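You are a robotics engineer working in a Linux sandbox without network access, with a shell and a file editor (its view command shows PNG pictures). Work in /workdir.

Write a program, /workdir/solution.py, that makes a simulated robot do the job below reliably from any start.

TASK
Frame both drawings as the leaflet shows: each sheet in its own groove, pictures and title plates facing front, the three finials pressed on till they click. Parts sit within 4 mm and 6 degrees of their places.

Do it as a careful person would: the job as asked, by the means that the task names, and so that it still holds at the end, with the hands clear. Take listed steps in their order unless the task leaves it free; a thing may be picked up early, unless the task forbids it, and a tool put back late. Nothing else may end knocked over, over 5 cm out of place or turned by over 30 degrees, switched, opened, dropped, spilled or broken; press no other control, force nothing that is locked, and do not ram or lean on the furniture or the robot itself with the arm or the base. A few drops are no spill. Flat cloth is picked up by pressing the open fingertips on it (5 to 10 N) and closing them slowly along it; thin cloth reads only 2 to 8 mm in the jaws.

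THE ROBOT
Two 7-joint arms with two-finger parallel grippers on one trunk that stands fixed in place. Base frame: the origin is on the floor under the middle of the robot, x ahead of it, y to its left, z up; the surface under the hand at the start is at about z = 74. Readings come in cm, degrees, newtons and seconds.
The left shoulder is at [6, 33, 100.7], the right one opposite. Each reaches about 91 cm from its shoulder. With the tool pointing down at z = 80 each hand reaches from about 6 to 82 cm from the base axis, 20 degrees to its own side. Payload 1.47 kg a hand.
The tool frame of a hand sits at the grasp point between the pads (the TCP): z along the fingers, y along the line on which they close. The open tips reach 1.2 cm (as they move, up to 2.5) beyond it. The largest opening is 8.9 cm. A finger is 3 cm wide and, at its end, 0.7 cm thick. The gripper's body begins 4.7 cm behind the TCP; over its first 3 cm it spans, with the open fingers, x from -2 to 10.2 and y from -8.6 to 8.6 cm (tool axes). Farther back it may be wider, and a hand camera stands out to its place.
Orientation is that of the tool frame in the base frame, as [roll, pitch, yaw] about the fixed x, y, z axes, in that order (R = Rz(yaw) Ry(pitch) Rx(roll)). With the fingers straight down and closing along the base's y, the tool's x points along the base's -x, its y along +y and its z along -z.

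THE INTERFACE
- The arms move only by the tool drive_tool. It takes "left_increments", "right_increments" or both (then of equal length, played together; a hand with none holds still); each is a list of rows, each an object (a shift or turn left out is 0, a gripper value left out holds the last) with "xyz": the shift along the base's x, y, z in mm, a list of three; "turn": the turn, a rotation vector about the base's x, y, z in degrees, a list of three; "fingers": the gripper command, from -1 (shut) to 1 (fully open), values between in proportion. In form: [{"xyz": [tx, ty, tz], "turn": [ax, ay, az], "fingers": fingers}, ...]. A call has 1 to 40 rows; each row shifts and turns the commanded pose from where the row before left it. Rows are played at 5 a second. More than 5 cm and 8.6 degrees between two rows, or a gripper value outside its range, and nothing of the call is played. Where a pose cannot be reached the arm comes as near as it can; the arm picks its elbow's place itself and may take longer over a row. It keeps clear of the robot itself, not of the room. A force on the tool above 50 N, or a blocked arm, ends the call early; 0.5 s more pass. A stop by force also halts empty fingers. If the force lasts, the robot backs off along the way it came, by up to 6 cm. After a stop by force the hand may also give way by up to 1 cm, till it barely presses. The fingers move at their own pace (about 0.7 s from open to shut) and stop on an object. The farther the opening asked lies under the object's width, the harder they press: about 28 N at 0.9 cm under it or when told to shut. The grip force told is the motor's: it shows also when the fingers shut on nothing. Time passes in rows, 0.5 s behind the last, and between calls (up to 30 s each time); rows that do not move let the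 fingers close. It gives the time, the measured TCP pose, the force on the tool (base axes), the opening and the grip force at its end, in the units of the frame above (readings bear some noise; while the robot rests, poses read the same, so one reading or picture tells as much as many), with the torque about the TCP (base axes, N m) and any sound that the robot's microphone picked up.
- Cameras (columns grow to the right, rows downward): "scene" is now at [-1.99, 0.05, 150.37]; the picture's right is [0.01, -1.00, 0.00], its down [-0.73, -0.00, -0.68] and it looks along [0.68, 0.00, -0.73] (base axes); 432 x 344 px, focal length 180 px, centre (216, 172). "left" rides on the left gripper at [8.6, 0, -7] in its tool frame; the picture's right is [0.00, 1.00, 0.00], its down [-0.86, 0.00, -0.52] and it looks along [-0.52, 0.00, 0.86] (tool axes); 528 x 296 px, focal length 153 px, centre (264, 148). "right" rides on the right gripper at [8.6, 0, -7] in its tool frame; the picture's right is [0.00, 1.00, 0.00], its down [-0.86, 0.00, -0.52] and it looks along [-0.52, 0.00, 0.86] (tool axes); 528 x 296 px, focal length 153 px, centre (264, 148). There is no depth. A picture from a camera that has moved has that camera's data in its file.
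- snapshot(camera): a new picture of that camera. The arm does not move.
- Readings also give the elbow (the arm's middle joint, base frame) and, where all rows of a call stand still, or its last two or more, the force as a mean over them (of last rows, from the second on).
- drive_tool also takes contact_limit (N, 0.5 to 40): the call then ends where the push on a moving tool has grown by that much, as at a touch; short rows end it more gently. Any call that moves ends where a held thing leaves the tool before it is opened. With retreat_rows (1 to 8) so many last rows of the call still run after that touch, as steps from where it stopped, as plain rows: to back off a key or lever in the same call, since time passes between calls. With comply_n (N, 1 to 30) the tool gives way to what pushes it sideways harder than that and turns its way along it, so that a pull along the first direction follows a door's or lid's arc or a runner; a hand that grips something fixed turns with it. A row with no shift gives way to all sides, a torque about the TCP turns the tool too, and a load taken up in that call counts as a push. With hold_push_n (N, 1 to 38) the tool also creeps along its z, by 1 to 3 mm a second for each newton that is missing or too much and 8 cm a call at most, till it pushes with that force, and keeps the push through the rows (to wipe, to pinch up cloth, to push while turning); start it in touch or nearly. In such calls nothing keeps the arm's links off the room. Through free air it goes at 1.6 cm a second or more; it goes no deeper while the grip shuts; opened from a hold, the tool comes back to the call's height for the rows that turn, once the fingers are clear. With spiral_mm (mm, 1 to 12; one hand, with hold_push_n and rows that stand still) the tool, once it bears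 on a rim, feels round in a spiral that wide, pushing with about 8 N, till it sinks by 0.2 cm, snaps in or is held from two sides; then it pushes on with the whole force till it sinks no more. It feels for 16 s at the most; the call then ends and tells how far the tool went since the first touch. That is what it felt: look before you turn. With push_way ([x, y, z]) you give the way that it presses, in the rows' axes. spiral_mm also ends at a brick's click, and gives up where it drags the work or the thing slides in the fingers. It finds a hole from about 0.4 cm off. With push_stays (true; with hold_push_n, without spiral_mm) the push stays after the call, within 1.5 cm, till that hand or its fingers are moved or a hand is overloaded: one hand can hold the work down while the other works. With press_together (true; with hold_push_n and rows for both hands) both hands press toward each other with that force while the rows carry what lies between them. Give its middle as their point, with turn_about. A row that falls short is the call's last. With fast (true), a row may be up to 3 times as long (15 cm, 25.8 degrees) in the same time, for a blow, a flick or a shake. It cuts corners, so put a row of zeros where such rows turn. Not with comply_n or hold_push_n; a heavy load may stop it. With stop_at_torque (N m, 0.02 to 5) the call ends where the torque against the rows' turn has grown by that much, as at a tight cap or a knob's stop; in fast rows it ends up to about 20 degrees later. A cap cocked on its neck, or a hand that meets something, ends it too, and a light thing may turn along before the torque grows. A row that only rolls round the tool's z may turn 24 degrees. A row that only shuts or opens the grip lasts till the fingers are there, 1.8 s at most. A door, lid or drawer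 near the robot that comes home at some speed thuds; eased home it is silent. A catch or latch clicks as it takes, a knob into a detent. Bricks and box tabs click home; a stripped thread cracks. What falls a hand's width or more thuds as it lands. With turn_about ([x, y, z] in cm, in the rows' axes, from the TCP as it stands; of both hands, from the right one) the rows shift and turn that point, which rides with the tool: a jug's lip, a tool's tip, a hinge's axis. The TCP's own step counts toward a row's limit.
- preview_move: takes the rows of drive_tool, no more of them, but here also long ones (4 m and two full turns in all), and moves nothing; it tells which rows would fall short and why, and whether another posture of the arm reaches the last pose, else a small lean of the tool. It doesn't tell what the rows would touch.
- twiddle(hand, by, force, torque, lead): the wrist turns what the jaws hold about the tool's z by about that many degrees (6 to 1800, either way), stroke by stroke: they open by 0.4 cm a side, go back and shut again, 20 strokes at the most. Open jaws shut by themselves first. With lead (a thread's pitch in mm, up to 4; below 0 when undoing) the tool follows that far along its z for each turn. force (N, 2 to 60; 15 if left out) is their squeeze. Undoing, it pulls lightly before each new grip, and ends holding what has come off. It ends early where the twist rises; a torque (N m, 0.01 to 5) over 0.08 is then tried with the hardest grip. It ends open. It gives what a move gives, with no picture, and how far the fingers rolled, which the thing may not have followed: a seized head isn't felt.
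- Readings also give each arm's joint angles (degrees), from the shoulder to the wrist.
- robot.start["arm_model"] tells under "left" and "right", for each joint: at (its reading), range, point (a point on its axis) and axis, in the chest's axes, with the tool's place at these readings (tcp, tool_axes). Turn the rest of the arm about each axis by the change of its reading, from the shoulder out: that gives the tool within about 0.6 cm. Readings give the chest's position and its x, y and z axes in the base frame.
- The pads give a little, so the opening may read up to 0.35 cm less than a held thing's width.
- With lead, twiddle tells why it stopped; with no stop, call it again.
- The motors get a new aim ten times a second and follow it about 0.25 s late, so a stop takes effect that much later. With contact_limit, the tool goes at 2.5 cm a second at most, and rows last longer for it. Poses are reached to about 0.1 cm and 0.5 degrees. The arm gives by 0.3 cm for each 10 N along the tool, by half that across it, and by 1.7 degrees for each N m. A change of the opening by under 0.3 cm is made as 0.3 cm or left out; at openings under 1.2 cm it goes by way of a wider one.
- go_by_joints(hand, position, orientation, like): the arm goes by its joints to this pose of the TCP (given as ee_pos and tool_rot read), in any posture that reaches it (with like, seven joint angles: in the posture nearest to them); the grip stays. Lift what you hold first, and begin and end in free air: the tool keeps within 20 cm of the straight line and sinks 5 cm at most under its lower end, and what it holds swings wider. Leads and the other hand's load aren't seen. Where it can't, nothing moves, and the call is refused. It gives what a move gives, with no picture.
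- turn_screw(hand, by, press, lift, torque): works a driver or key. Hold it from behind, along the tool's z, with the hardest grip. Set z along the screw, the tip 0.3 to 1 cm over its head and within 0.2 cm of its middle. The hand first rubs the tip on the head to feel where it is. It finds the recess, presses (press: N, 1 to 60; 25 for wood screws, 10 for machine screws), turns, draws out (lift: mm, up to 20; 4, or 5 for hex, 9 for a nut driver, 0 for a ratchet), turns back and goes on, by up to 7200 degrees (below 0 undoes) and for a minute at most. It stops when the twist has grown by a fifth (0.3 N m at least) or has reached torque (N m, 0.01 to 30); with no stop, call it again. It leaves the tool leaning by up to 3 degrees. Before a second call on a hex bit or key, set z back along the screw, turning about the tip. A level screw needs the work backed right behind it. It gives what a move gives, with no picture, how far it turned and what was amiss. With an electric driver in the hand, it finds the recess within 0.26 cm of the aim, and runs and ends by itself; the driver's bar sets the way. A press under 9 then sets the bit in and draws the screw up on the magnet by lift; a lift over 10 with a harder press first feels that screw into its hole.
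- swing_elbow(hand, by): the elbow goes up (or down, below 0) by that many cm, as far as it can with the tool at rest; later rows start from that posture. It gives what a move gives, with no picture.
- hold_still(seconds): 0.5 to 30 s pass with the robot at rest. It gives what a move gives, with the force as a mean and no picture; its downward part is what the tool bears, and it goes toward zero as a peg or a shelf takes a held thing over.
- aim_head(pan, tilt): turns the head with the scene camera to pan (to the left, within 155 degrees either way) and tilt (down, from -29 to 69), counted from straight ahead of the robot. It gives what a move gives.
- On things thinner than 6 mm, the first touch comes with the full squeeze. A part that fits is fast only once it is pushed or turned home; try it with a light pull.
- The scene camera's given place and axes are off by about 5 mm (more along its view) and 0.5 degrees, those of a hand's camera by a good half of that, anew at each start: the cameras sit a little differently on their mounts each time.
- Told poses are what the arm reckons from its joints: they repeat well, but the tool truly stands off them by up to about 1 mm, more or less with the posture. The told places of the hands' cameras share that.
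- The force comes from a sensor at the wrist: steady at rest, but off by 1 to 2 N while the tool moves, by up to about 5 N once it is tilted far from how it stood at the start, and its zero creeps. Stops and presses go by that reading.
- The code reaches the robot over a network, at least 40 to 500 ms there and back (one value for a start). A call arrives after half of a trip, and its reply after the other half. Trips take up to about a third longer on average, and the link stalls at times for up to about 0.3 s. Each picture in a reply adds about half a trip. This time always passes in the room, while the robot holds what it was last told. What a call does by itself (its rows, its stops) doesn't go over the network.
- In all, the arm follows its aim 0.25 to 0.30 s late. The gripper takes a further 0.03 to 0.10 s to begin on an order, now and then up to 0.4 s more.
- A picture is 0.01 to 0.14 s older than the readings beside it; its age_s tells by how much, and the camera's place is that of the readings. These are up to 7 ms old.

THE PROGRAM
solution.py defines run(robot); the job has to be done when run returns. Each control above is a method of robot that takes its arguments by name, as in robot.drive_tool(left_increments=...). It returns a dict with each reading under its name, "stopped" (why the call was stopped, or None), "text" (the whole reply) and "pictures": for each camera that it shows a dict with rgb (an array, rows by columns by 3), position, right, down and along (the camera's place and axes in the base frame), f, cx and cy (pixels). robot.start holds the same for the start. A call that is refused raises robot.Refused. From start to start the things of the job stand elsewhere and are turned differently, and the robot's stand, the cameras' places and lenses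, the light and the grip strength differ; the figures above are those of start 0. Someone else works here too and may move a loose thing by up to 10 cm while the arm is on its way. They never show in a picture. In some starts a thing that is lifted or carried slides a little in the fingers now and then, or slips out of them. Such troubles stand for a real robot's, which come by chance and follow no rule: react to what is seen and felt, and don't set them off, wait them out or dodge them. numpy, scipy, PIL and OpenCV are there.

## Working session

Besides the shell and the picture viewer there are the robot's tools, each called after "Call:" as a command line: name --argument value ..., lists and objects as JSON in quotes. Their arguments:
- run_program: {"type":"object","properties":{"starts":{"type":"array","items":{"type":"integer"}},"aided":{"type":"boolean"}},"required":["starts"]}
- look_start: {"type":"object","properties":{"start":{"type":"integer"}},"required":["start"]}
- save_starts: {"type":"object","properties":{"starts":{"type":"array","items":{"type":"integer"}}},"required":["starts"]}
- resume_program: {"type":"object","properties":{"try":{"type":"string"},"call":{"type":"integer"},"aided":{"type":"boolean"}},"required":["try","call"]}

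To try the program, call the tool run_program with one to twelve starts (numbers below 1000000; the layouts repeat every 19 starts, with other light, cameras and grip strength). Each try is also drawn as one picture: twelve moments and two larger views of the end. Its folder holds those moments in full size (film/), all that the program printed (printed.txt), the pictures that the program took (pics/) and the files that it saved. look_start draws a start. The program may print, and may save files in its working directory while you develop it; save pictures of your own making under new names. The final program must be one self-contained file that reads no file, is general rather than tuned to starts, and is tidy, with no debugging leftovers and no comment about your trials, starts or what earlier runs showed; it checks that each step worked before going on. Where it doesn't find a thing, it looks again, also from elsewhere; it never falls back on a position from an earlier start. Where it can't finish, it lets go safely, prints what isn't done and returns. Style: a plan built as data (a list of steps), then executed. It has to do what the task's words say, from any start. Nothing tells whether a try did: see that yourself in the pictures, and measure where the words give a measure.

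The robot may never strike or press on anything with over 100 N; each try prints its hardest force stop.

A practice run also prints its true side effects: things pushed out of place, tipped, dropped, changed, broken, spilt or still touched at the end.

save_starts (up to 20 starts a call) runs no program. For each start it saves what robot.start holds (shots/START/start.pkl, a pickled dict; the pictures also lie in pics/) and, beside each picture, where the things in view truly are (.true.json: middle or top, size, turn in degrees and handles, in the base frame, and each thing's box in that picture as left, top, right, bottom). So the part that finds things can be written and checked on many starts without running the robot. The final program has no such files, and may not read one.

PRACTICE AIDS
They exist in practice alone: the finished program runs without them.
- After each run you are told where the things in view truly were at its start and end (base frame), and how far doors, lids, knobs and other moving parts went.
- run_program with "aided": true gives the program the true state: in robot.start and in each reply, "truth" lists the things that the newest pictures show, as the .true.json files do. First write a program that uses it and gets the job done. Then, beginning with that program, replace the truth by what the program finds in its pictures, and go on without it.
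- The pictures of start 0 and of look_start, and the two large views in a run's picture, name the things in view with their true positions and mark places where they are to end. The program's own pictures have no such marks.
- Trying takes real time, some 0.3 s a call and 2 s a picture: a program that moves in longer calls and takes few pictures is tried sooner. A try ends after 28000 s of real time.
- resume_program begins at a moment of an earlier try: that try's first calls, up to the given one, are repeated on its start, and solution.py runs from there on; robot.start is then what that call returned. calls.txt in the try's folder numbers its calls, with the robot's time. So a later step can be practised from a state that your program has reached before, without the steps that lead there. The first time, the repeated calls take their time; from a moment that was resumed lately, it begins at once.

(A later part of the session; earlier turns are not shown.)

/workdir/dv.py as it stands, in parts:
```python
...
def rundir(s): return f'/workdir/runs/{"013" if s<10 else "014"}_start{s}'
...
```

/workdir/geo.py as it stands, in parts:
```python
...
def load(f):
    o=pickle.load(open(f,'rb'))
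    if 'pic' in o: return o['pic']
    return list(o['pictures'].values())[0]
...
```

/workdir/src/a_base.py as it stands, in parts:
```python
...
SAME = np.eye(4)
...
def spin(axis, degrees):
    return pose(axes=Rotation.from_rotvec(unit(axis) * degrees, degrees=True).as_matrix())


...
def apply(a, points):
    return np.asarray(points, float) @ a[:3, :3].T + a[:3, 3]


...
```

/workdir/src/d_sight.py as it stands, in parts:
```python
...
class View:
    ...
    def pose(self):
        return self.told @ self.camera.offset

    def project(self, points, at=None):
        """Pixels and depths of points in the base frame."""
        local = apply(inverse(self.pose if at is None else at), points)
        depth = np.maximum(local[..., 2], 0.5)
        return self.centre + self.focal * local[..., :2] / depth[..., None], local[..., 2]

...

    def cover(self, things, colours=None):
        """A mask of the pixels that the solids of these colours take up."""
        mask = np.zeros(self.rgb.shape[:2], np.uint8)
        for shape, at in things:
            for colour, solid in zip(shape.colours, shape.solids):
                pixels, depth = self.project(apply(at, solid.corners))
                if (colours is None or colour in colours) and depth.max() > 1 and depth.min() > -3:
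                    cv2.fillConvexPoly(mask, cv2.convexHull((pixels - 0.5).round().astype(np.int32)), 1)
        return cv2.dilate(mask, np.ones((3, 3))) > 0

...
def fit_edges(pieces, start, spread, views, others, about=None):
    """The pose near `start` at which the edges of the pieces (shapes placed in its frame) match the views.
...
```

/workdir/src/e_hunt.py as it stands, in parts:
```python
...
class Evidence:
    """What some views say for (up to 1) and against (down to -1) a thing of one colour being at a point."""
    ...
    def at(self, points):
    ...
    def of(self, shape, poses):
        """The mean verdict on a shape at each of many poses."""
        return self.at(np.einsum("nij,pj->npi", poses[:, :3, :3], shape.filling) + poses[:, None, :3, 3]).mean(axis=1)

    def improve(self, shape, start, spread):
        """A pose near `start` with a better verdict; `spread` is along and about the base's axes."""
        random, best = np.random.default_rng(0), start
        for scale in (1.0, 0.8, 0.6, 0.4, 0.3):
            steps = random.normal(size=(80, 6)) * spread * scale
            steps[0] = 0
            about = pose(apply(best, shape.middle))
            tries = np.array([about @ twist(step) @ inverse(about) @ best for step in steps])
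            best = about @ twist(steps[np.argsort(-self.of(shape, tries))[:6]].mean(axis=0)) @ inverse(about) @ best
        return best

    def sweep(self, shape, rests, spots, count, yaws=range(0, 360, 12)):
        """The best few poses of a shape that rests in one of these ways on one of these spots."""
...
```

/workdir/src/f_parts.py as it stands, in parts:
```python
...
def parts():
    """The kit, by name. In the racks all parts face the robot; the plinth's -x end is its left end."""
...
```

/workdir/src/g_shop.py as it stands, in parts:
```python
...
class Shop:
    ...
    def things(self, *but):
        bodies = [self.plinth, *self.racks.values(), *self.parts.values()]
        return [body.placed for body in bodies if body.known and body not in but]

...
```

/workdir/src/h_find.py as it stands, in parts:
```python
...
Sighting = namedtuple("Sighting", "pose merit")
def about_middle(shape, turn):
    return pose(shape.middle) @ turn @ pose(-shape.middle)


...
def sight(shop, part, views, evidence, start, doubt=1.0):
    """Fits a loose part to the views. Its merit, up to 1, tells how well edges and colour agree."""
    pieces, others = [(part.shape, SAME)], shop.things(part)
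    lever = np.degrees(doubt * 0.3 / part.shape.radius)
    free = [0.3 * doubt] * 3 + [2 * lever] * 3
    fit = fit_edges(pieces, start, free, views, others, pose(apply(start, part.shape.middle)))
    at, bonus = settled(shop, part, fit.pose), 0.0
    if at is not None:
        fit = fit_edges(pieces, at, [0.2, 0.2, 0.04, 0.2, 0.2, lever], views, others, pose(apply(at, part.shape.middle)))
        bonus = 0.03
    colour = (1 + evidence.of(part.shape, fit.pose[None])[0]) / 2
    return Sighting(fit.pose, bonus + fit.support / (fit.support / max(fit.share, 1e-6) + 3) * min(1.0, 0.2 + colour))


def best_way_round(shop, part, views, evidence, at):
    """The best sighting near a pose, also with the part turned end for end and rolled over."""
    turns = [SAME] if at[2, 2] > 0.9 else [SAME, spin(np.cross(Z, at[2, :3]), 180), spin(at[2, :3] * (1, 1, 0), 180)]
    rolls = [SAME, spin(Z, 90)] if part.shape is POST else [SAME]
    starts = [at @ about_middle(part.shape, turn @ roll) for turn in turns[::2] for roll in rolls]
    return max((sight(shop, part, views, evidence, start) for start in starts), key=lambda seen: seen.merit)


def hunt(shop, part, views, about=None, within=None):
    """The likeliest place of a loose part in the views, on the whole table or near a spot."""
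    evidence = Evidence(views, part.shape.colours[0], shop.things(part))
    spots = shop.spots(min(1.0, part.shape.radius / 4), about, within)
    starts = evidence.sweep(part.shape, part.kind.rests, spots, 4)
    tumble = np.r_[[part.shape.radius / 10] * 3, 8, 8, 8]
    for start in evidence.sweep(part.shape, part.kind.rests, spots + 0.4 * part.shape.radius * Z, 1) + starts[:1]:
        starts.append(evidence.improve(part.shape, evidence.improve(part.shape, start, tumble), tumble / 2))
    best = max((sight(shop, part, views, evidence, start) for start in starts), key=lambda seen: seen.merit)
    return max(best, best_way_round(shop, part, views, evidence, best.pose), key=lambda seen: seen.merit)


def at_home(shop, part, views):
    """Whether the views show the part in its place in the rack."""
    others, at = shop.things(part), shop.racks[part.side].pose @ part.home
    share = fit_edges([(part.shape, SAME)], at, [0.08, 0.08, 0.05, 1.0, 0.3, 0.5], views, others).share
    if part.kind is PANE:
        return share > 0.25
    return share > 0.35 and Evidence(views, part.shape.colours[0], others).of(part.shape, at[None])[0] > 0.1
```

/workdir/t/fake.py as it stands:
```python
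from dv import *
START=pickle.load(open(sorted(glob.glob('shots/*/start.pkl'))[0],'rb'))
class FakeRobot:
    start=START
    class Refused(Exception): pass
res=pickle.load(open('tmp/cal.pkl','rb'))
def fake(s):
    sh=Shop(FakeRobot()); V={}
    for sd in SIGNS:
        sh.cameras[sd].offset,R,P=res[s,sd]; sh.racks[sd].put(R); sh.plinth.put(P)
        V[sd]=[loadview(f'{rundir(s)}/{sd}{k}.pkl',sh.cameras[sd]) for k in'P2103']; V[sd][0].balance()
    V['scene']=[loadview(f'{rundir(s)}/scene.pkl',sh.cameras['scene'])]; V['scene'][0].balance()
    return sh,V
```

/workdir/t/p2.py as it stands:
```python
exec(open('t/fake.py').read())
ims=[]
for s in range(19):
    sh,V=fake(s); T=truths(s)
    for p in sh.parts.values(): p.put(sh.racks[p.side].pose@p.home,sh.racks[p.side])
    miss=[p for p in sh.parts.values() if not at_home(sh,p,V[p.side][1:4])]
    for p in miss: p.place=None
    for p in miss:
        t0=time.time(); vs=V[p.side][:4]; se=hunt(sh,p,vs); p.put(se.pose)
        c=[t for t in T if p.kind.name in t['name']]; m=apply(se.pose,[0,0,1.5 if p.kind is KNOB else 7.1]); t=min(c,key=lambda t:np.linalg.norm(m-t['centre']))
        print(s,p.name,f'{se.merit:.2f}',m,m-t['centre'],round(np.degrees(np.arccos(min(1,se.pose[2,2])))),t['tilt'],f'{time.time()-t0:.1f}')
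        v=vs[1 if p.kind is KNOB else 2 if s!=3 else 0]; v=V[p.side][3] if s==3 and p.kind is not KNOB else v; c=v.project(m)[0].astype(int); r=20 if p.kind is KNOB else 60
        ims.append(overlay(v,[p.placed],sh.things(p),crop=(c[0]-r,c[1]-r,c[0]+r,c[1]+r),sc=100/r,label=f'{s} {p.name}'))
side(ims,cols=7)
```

View /workdir/tmp/m.png

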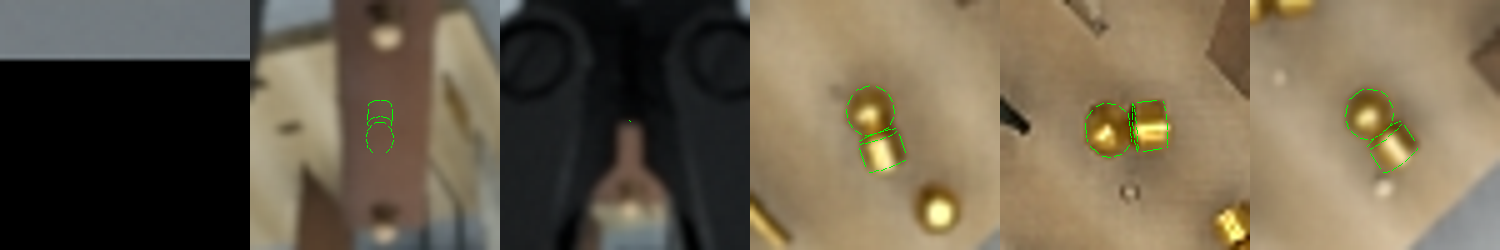

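```bash
cd /workdir && python - <<'E'
s=open('src/h_find.py').read()
a=s.index("def at_home")
s=s[:a]+'''def presence(shop, part, views, at):
    """How well the views show the part at a pose: above 0.45 if it is there."""
    others = shop.things(part)
    fit = fit_edges([(part.shape, SAME)], at, [0.08, 0.08, 0.05, 1.2, 0.3, 0.5], views, others)
    if part.kind is PANE:
        return fit.share + 0.15
    return fit.share + 0.2 * Evidence(views, part.shape.colours[0], others).of(part.shape, fit.pose[None])[0]
'''
open('src/h_find.py','w').write(s)
s=open('t/p2.py').read()
s=s.replace("miss=[p for p in sh.parts.values() if not at_home(sh,p,V[p.side][1:4])]","pr={p:presence(sh,p,V[p.side][1:4],p.pose) for p in sh.parts.values()}; miss=[p for p in pr if pr[p]<.45]; print(s,np.sort(list(pr.values()))[:6])")
s=s.replace("if p.kind.name in t['name']];","if p.kind.name in t['name']] or T;")
open('t/p2.py','w').write(s)
E
./py t/p2.py
```

```text
0 [0.06 0.16 0.59 0.7  0.72 0.73]
0 right post 0.78 [ 66.88 -41.72  82.66] [ 0.08 -0.02  0.06] 0 0 5.6
0 right finial 0.70 [ 61.84 -24.81  76.76] [ -0.16 -53.81  -0.54] 85 0 3.9
1 [0.62 0.72 0.75 0.77 0.78 0.79]
2 [0.52 0.54 0.68 0.7  0.73 0.75]
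3 [0.04 0.1  0.69 0.72 0.76 0.81]
3 right post 0.48 [ 73.09 -32.11  76.9 ] [ 0.39 -1.91 -0.  ] 90 90 5.0
3 right finial 0.58 [ 60.84 -20.38  77.28] [ -0.46 -56.48  -0.02] 0 0 3.5
4 [-0.02  0.09  0.69  0.73  0.76  0.78]
4 left post 0.76 [73.18 57.14 76.05] [-0.02 -0.06  0.25] 95 94 5.1
4 middle finial 0.51 [66.65 25.24 77.29] [ 4.65 -3.76 -0.01] 0 0 3.6
5 [0.59 0.6  0.69 0.72 0.74 0.74]
6 [0.14 0.53 0.71 0.72 0.73 0.75]
6 left finial 0.58 [59.99 28.17 76.76] [-0.11  0.07  0.06] 85 85 3.8
7 [0.65 0.67 0.7  0.72 0.75 0.78]
8 [0.63 0.64 0.71 0.74 0.77 0.78]
9 [0.02 0.19 0.63 0.72 0.77 0.77]
9 left finial 0.65 [61.46 22.23 76.75] [-0.14 -0.07  0.05] 85 85 3.8
9 right post 0.50 [ 61.74 -44.84  81.19] [ 0.14  0.36 -1.31] 9 9 4.6
10 [0.   0.21 0.62 0.65 0.74 0.76]
10 left finial 0.62 [ 63.82 -24.6   76.76] [  0.82 -54.8    0.06] 85 85 3.6
10 right finial 0.55 [63.15 30.56 76.76] [0.15 0.36 0.06] 85 85 3.4
11 [0.07 0.68 0.69 0.73 0.77 0.8 ]
11 left finial 0.60 [61.19 31.27 77.29] [-0.21  0.37  0.59] 0 86 3.7
12 [0.53 0.62 0.68 0.69 0.74 0.78]
13 [0.37 0.65 0.65 0.77 0.77 0.79]
13 left finial 0.52 [57.05 22.31 77.28] [ 0.35 -0.29  0.58] 0 86 3.5
14 [0.13 0.59 0.67 0.73 0.74 0.75]
14 left finial 0.47 [58.14 24.11 77.3 ] [0.14 0.21 0.6 ] 0 86 3.6
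15 [0.02 0.29 0.63 0.74 0.77 0.78]
15 left finial 0.70 [58.34 28.56 76.75] [-0.16  0.06  0.05] 85 85 3.6
15 middle finial 0.73 [58.75 22.18 76.75] [ 0.25 -6.32  0.05] 85 85 3.4
16 [0.04 0.24 0.57 0.58 0.69 0.69]
16 left finial 0.51 [58.21 23.11 77.29] [-0.49  0.31  0.59] 0 85 3.6
16 middle finial 0.64 [58.55 16.48 76.76] [-0.05 -0.12  0.06] 85 85 3.5
17 [0.12 0.15 0.65 0.73 0.74 0.78]
17 right finial 0.63 [ 61.61 -35.97  77.29] [ -0.39 -54.97  -0.01] 0 0 3.6
17 middle finial 0.71 [61.77 15.26 76.75] [-0.23 -3.74 -0.55] 85 0 3.4
18 [-0.02  0.12  0.68  0.69  0.74  0.74]
18 left finial 0.65 [58.86 27.58 76.75] [-0.04 -0.12  0.05] 85 85 3.6
18 middle post 0.74 [55.7  47.68 82.63] [ 0.2  -0.12  0.03] 0 0 4.8
```

View /workdir/tmp/m.png

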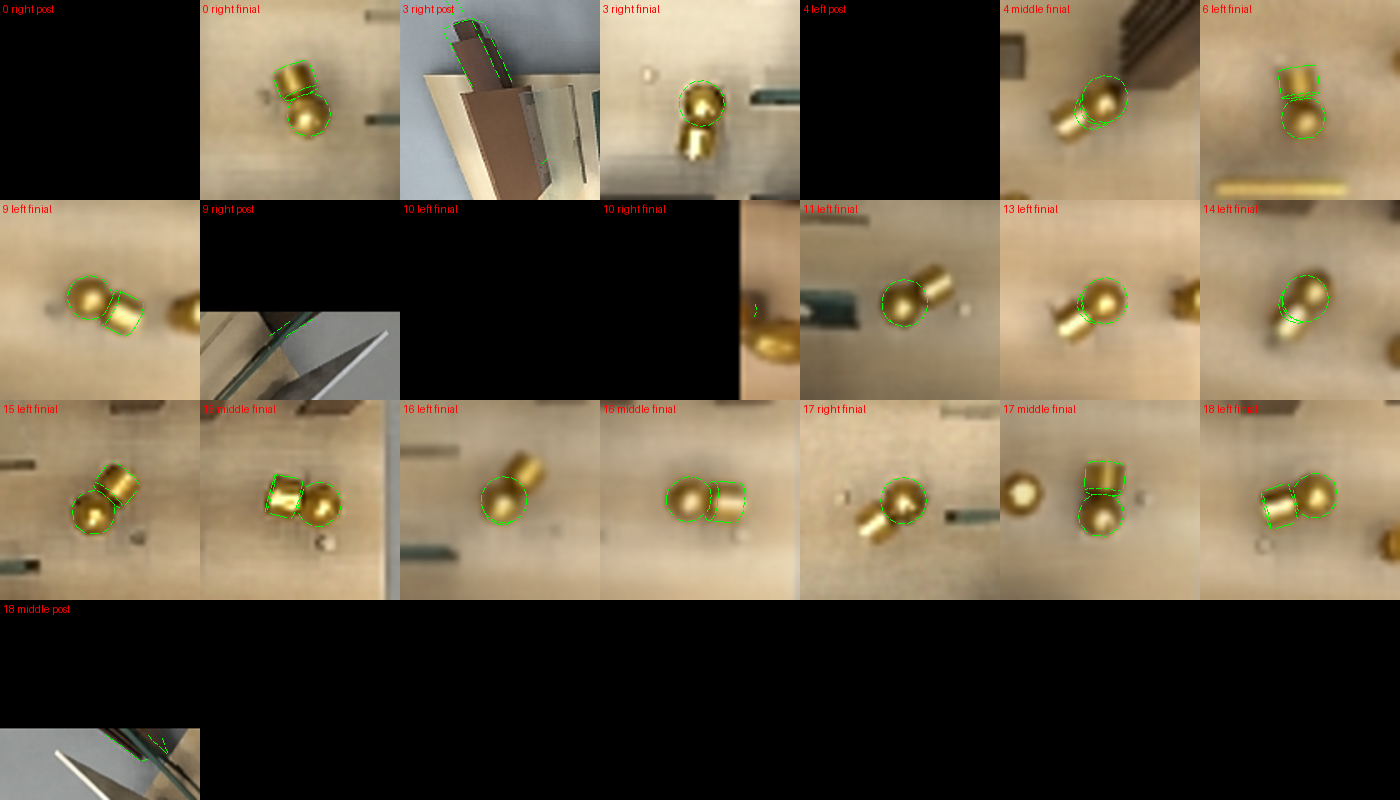

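```bash
cd /workdir && python - <<'E'
s=open('src/d_sight.py').read()
s=s.replace('''                    cv2.fillConvexPoly(mask, cv2.convexHull((pixels - 0.5).round().astype(np.int32)), 1)
        return cv2.dilate(mask, np.ones((3, 3))) > 0''','''                    cv2.fillConvexPoly(mask, cv2.convexHull((pixels - 0.5).round().astype(np.int32)), 1)
        return cv2.dilate(mask, np.ones((2 * rim + 1, 2 * rim + 1))) > 0''')
s=s.replace('''    def cover(self, things, colours=None):
        """A mask of the pixels that the solids of these colours take up."""''','''    def cover(self, things, colours=None, rim=1):
        """A mask of the pixels that the solids of these colours take up, with a rim around them."""''')
open('src/d_sight.py','w').write(s)
s=open('src/e_hunt.py').read()
s=s.replace('''    def improve(self''','''    def overlap(self, thing):
        """From 0 to 1, how well a placed shape's outline and the patch of its colour around it agree."""
        hits, faults = 0.0, 0.1
        for view, verdict in zip(self.views, self.maps):
            scale = view.focal / max(view.project(apply(thing.pose, thing.shape.middle))[1], 5.0)
            inner, edge, near = (view.cover([thing], thing.shape.colours[:1], rim) for rim in (0, 1, 2 + int(1.2 * scale)))
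            hits += verdict[inner].clip(0).sum() / scale ** 2
            faults += (verdict[near & ~edge].clip(0).sum() - verdict[inner].clip(None, 0).sum()) / scale ** 2
        return hits / (hits + faults)

    def improve(self''')
open('src/e_hunt.py','w').write(s)
s=open('src/h_find.py').read()
s=s.replace('''    colour = (1 + evidence.of(part.shape, fit.pose[None])[0]) / 2
    return Sighting(fit.pose, bonus + fit.support / (fit.support / max(fit.share, 1e-6) + 3) * min(1.0, 0.2 + colour))''',
'''    edges = fit.share * fit.support / (fit.support + 2)
    return Sighting(fit.pose, bonus + np.sqrt(edges * evidence.overlap(Placed(part.shape, fit.pose))))''')
s=s.replace("bonus = 0.03","bonus = 0.015")
s=s.replace('''    starts = evidence.sweep(part.shape, part.kind.rests, spots, 4)
''','''    starts = [at for rest in part.kind.rests for at in evidence.sweep(part.shape, [rest], spots, 2)]
''')
s=s.replace('''    for start in evidence.sweep(part.shape, part.kind.rests, spots + 0.4 * part.shape.radius * Z, 1) + starts[:1]:''','''    for start in evidence.sweep(part.shape, part.kind.rests, spots + 0.4 * part.shape.radius * Z, 1) + starts[::2]:''')
s=s.replace('''    turns = [SAME] if at[2, 2] > 0.9 else [SAME, spin(np.cross(Z, at[2, :3]), 180), spin(at[2, :3] * (1, 1, 0), 180)]
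    rolls = [SAME, spin(Z, 90)] if part.shape is POST else [SAME]
    starts = [at @ about_middle(part.shape, turn @ roll) for turn in turns[::2] for roll in rolls]''','''    turns = [SAME] if at[2, 2] > 0.9 else [SAME, spin(at[2, :3] * (1, 1, 0), 180)]
    rolls = [SAME, spin(Z, 90)] if part.shape is POST else [SAME]
    starts = [at @ about_middle(part.shape, turn @ roll) for turn in turns for roll in rolls]''')
open('src/h_find.py','w').write(s)
s=open('t/p2.py').read()
s=s.replace("; print(s,np.sort(list(pr.values()))[:6])","").replace("v=vs[1 if p.kind is KNOB else 2 if s!=3 else 0];","v=V['left' if m[1]>0 else 'right'][1];")
open('t/p2.py','w').write(s)
E
./py t/p2.py
```

```text
0 right post 0.78 [ 66.88 -41.72  82.66] [ 0.08 -0.02  0.06] 0 0 5.0
0 right finial 0.76 [ 61.84 -24.81  76.76] [ -0.16 -53.81  -0.54] 85 0 3.6
3 right post 0.86 [ 72.97 -30.19  76.91] [0.27 0.01 0.01] 90 90 5.2
3 right finial 0.74 [ 60.25 -20.32  76.75] [ -1.05 -56.42  -0.55] 85 0 3.8
4 left post 0.81 [73.17 57.13 76.03] [-0.03 -0.07  0.23] 95 94 5.1
4 middle finial 0.71 [66.44 25.66 76.76] [ 4.44 -3.34 -0.54] 85 0 4.0
6 left finial 0.64 [59.99 28.17 76.76] [-0.11  0.07  0.06] 85 85 3.7
9 left finial 0.69 [61.46 22.23 76.75] [-0.14 -0.07  0.05] 85 85 3.7
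9 right post 0.62 [ 86.14 -12.25  77.94] [ 17.74 -36.25  -4.96] 95 0 5.1
10 left finial 0.64 [ 63.83 -24.63  76.76] [  0.83 -54.83   0.06] 85 85 3.7
10 right finial 0.59 [63.15 30.56 76.76] [0.15 0.36 0.06] 85 85 3.5
11 left finial 0.73 [61.47 30.8  76.75] [ 0.07 -0.1   0.05] 85 86 3.6
13 left finial 0.71 [56.73 22.71 76.75] [0.03 0.11 0.05] 85 86 3.7
14 left finial 0.61 [58.01 23.96 76.77] [0.01 0.06 0.07] 85 86 3.7
15 left finial 0.78 [58.34 28.56 76.74] [-0.16  0.06  0.04] 85 85 3.7
15 middle finial 0.77 [58.75 22.18 76.75] [ 0.25 -6.32  0.05] 85 85 3.8
16 left finial 0.73 [58.76 22.76 76.76] [ 0.06 -0.04  0.06] 85 85 3.8
16 middle finial 0.67 [58.55 16.48 76.75] [-0.05 -0.12  0.05] 85 85 3.5
17 right finial 0.75 [61.67 15.57 76.76] [-0.33 -3.43 -0.54] 85 0 3.8
17 middle finial 0.73 [ 60.67 -34.19  76.93] [ -1.33 -53.19  -0.37] 118 0 3.4
18 left finial 0.73 [58.86 27.58 76.75] [-0.04 -0.12  0.05] 85 85 3.5
18 middle post 0.75 [55.7  47.68 82.63] [ 0.2  -0.12  0.03] 0 0 5.3
```

View /workdir/tmp/m.png

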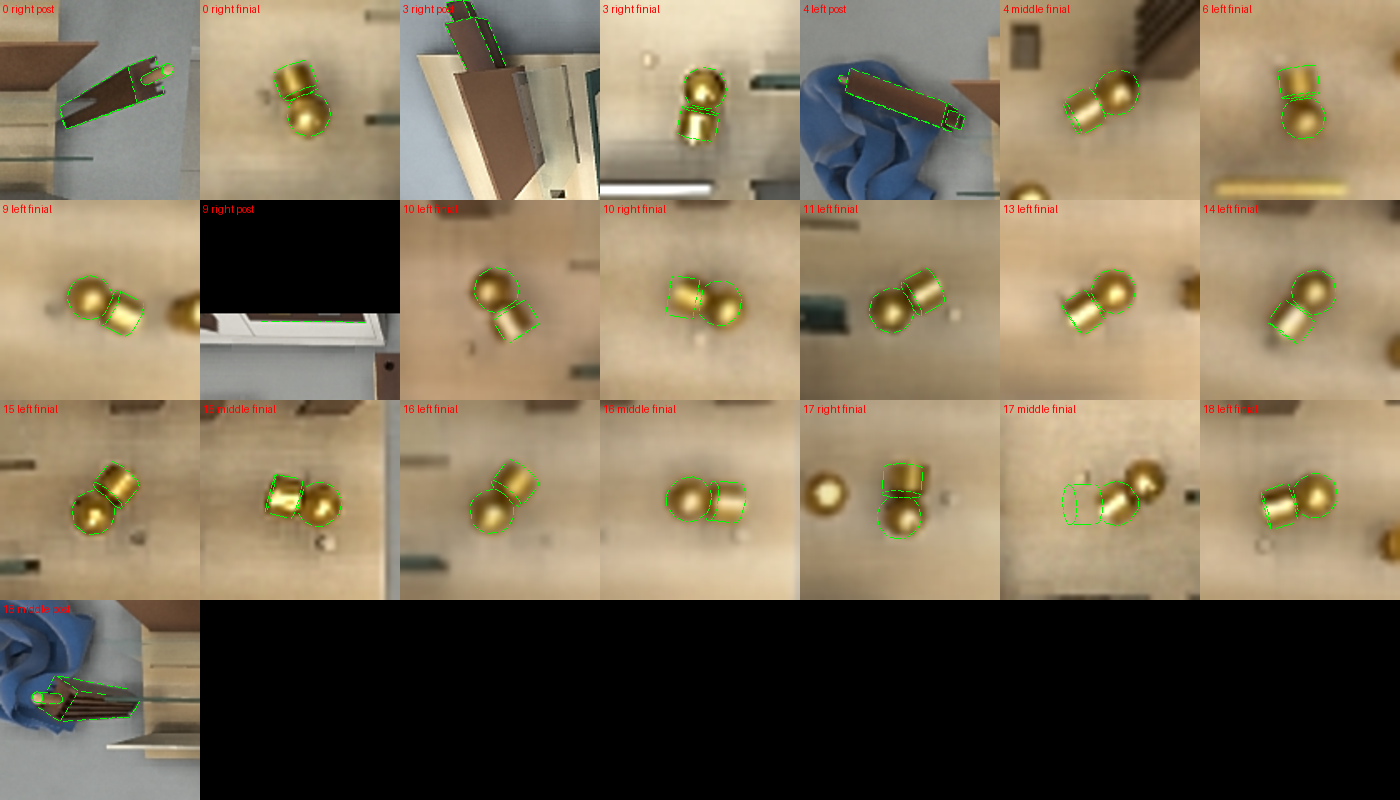

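```bash
cd /workdir && cat > t/k2.py <<'E'
from dv import *
for s in(0,8,1):
  for sd in('left','right'):
    for k in'P0123':
        o=pickle.load(open(f'{rundir(s)}/{sd}{k}.pkl','rb'))['last']
        if sd=='left' or s==8: print(s,sd,k,o[sd+'_ee_pos'],o[sd+'_joint angles'],o[sd+'_elbow'])
for n in('fin-1a','fin-1c','fin0a','fin0c','platelefta','plateleftc'):
    o=pickle.load(open(f'runs/012_start2/{n}.pkl','rb'))['last']; sd='left'; print(n,o[sd+'_ee_pos'],o[sd+'_joint angles'],o[sd+'_elbow'])
E
./py t/k2.py; cat t/d1.py
```

```text
0 left P [33.99, 41.99, 109.95] [-18.0, -35.2, 0.2, 126.4, 0.0, 88.8, 71.9] [-6.0, 29.1, 127.7]
0 left 0 [57.03, 37.01, 99.96] [-13.4, 7.1, 9.4, 103.0, -1.2, 70.0, 86.4] [14.69, 34.21, 129.11]
0 left 1 [57.03, 23.02, 100.0] [-3.3, 4.7, 18.5, 107.7, -11.6, 63.2, 65.0] [13.51, 31.8, 129.51]
0 left 2 [55.05, 33.11, 100.0] [-5.2, -13.2, 4.9, 134.6, 1.9, 33.4, -1.5] [4.5, 32.4, 130.41]
0 left 3 [57.06, 31.09, 99.97] [0.0, 6.9, 2.3, 103.2, -0.5, 70.1, -57.6] [14.69, 32.78, 129.21]
8 left P [33.99, 42.01, 110.02] [-18.2, -35.4, 0.3, 126.6, 0.1, 88.6, 71.9] [-6.0, 28.99, 127.59]
8 left 0 [61.98, 26.96, 100.01] [-7.6, 17.7, 16.4, 89.6, -5.3, 73.3, 99.7] [19.79, 33.31, 127.1]
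8 left 1 [61.94, 12.96, 100.02] [4.3, 22.0, 23.7, 85.9, -19.3, 71.6, 76.9] [21.2, 29.8, 126.09]
8 left 2 [59.95, 22.96, 100.0] [-10.3, -1.8, 22.0, 122.3, -7.4, 35.2, 16.9] [10.21, 31.78, 130.1]
8 left 3 [61.95, 21.09, 100.02] [-10.3, 21.0, 27.7, 86.7, -10.0, 74.7, -41.6] [21.01, 33.29, 126.39]
8 right P [33.98, -41.99, 109.98] [-18.1, -35.1, 0.1, 126.3, 0.2, 88.9, 72.1] [-5.89, -29.11, 127.7]
8 right 0 [62.01, -41.02, 99.96] [-13.5, 17.9, 6.4, 88.7, -1.9, 73.6, 83.2] [19.7, -35.69, 127.0]
8 right 1 [61.97, -27.07, 100.02] [-4.1, 12.7, 14.8, 97.7, -12.8, 64.9, 60.2] [17.49, -32.5, 128.2]
8 right 2 [60.02, -37.13, 100.02] [-13.8, -3.4, 8.8, 124.5, 4.3, 33.9, -7.8] [9.51, -32.99, 130.29]
8 right 3 [62.03, -35.11, 100.06] [-11.4, 17.0, 11.0, 90.1, -3.5, 73.3, -59.8] [19.4, -34.7, 127.19]
1 left P [33.95, 42.04, 109.98] [-18.1, -35.4, 0.1, 126.6, 0.1, 88.7, 72.0] [-5.99, 29.12, 127.59]
1 left 0 [52.03, 26.99, 99.96] [-11.3, -2.4, 18.4, 114.1, 0.8, 68.0, 96.7] [10.0, 32.1, 130.19]
1 left 1 [51.93, 13.05, 100.0] [-0.3, 2.8, 28.3, 109.6, -11.8, 65.5, 77.5] [12.09, 30.51, 129.7]
1 left 2 [49.98, 23.06, 100.02] [2.0, -21.2, 12.1, 141.1, -3.1, 35.3, 16.6] [0.21, 32.1, 129.91]
1 left 3 [52.01, 21.11, 99.98] [10.7, -0.1, 3.7, 111.7, 0.1, 68.3, -45.7] [11.0, 31.7, 130.0]
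fin-1a [56.99, 28.99, 83.03] [-2.1, 18.2, 6.8, 117.8, -3.0, 44.1, 96.6] [20.1, 32.91, 126.9]
fin-1c [49.23, 9.02, 95.44] [11.9, 5.6, 17.8, 112.7, -2.1, 61.9, 100.7] [13.3, 29.81, 129.4]
fin0a [57.0, 23.15, 83.05] [4.6, 19.6, 6.7, 115.7, -3.5, 44.9, 103.7] [20.59, 31.21, 126.6]
fin0c [45.07, -2.38, 95.52] [23.5, 12.2, 20.3, 104.7, -4.7, 64.0, 115.3] [15.3, 26.9, 128.32]
platelefta [50.76, 29.06, 83.04] [-37.5, 27.0, 52.3, 161.1, 26.8, -55.7, -25.4] [21.41, 39.62, 125.31]
plateleftc [42.41, 5.0, 80.52] [117.2, 65.3, -77.5, 157.0, -29.2, -48.6, 86.5] [-1.81, 6.61, 111.91]
def run(robot):
    k=Link(robot); L=Hand(k,'left'); R=Hand(k,'right')
    print('start',L.pose[:3,3],R.pose[:3,3],L.reading('joint angles'),R.reading('joint angles'))
    for h in(R,L): h.swing(pointing_down([34,42*h.sign,110],90*h.sign))
    T=snap(k,'scene','scene')['truth']
    def get(name,sign=0): return [t for t in T if name in t['name'] and t['centre'][1]*sign>=0][0]
    for h in(L,R):
        s=h.sign; t=get('pot s' if s>0 else 'leaf s')
        c=np.array(t['centre'])+[10.5,-6*s,0]
        snap(k,h.side,f'{h.side}P')
        for i,(dx,dy,z,cam,lean,op) in enumerate([(-10,4,100,90,0,8.9),(-10,-10,100,45,10,5),(-12,0,100,0,25,0),(-10,-2,100,-60,0,8.9)]):
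            g=pointing_down([c[0]+dx,c[1]+dy*s,z],cam*s,lean)
            h.move(g,opening=op,rest=3); snap(k,h.side,f'{h.side}{i}')
            if apart(g,h.pose)[0]>.2: print('short',h.side,i,between(g,h.pose))
        h.move(pointing_down([34,42*s,110],0),pointing_down([34,42*s,110],90*s))
```

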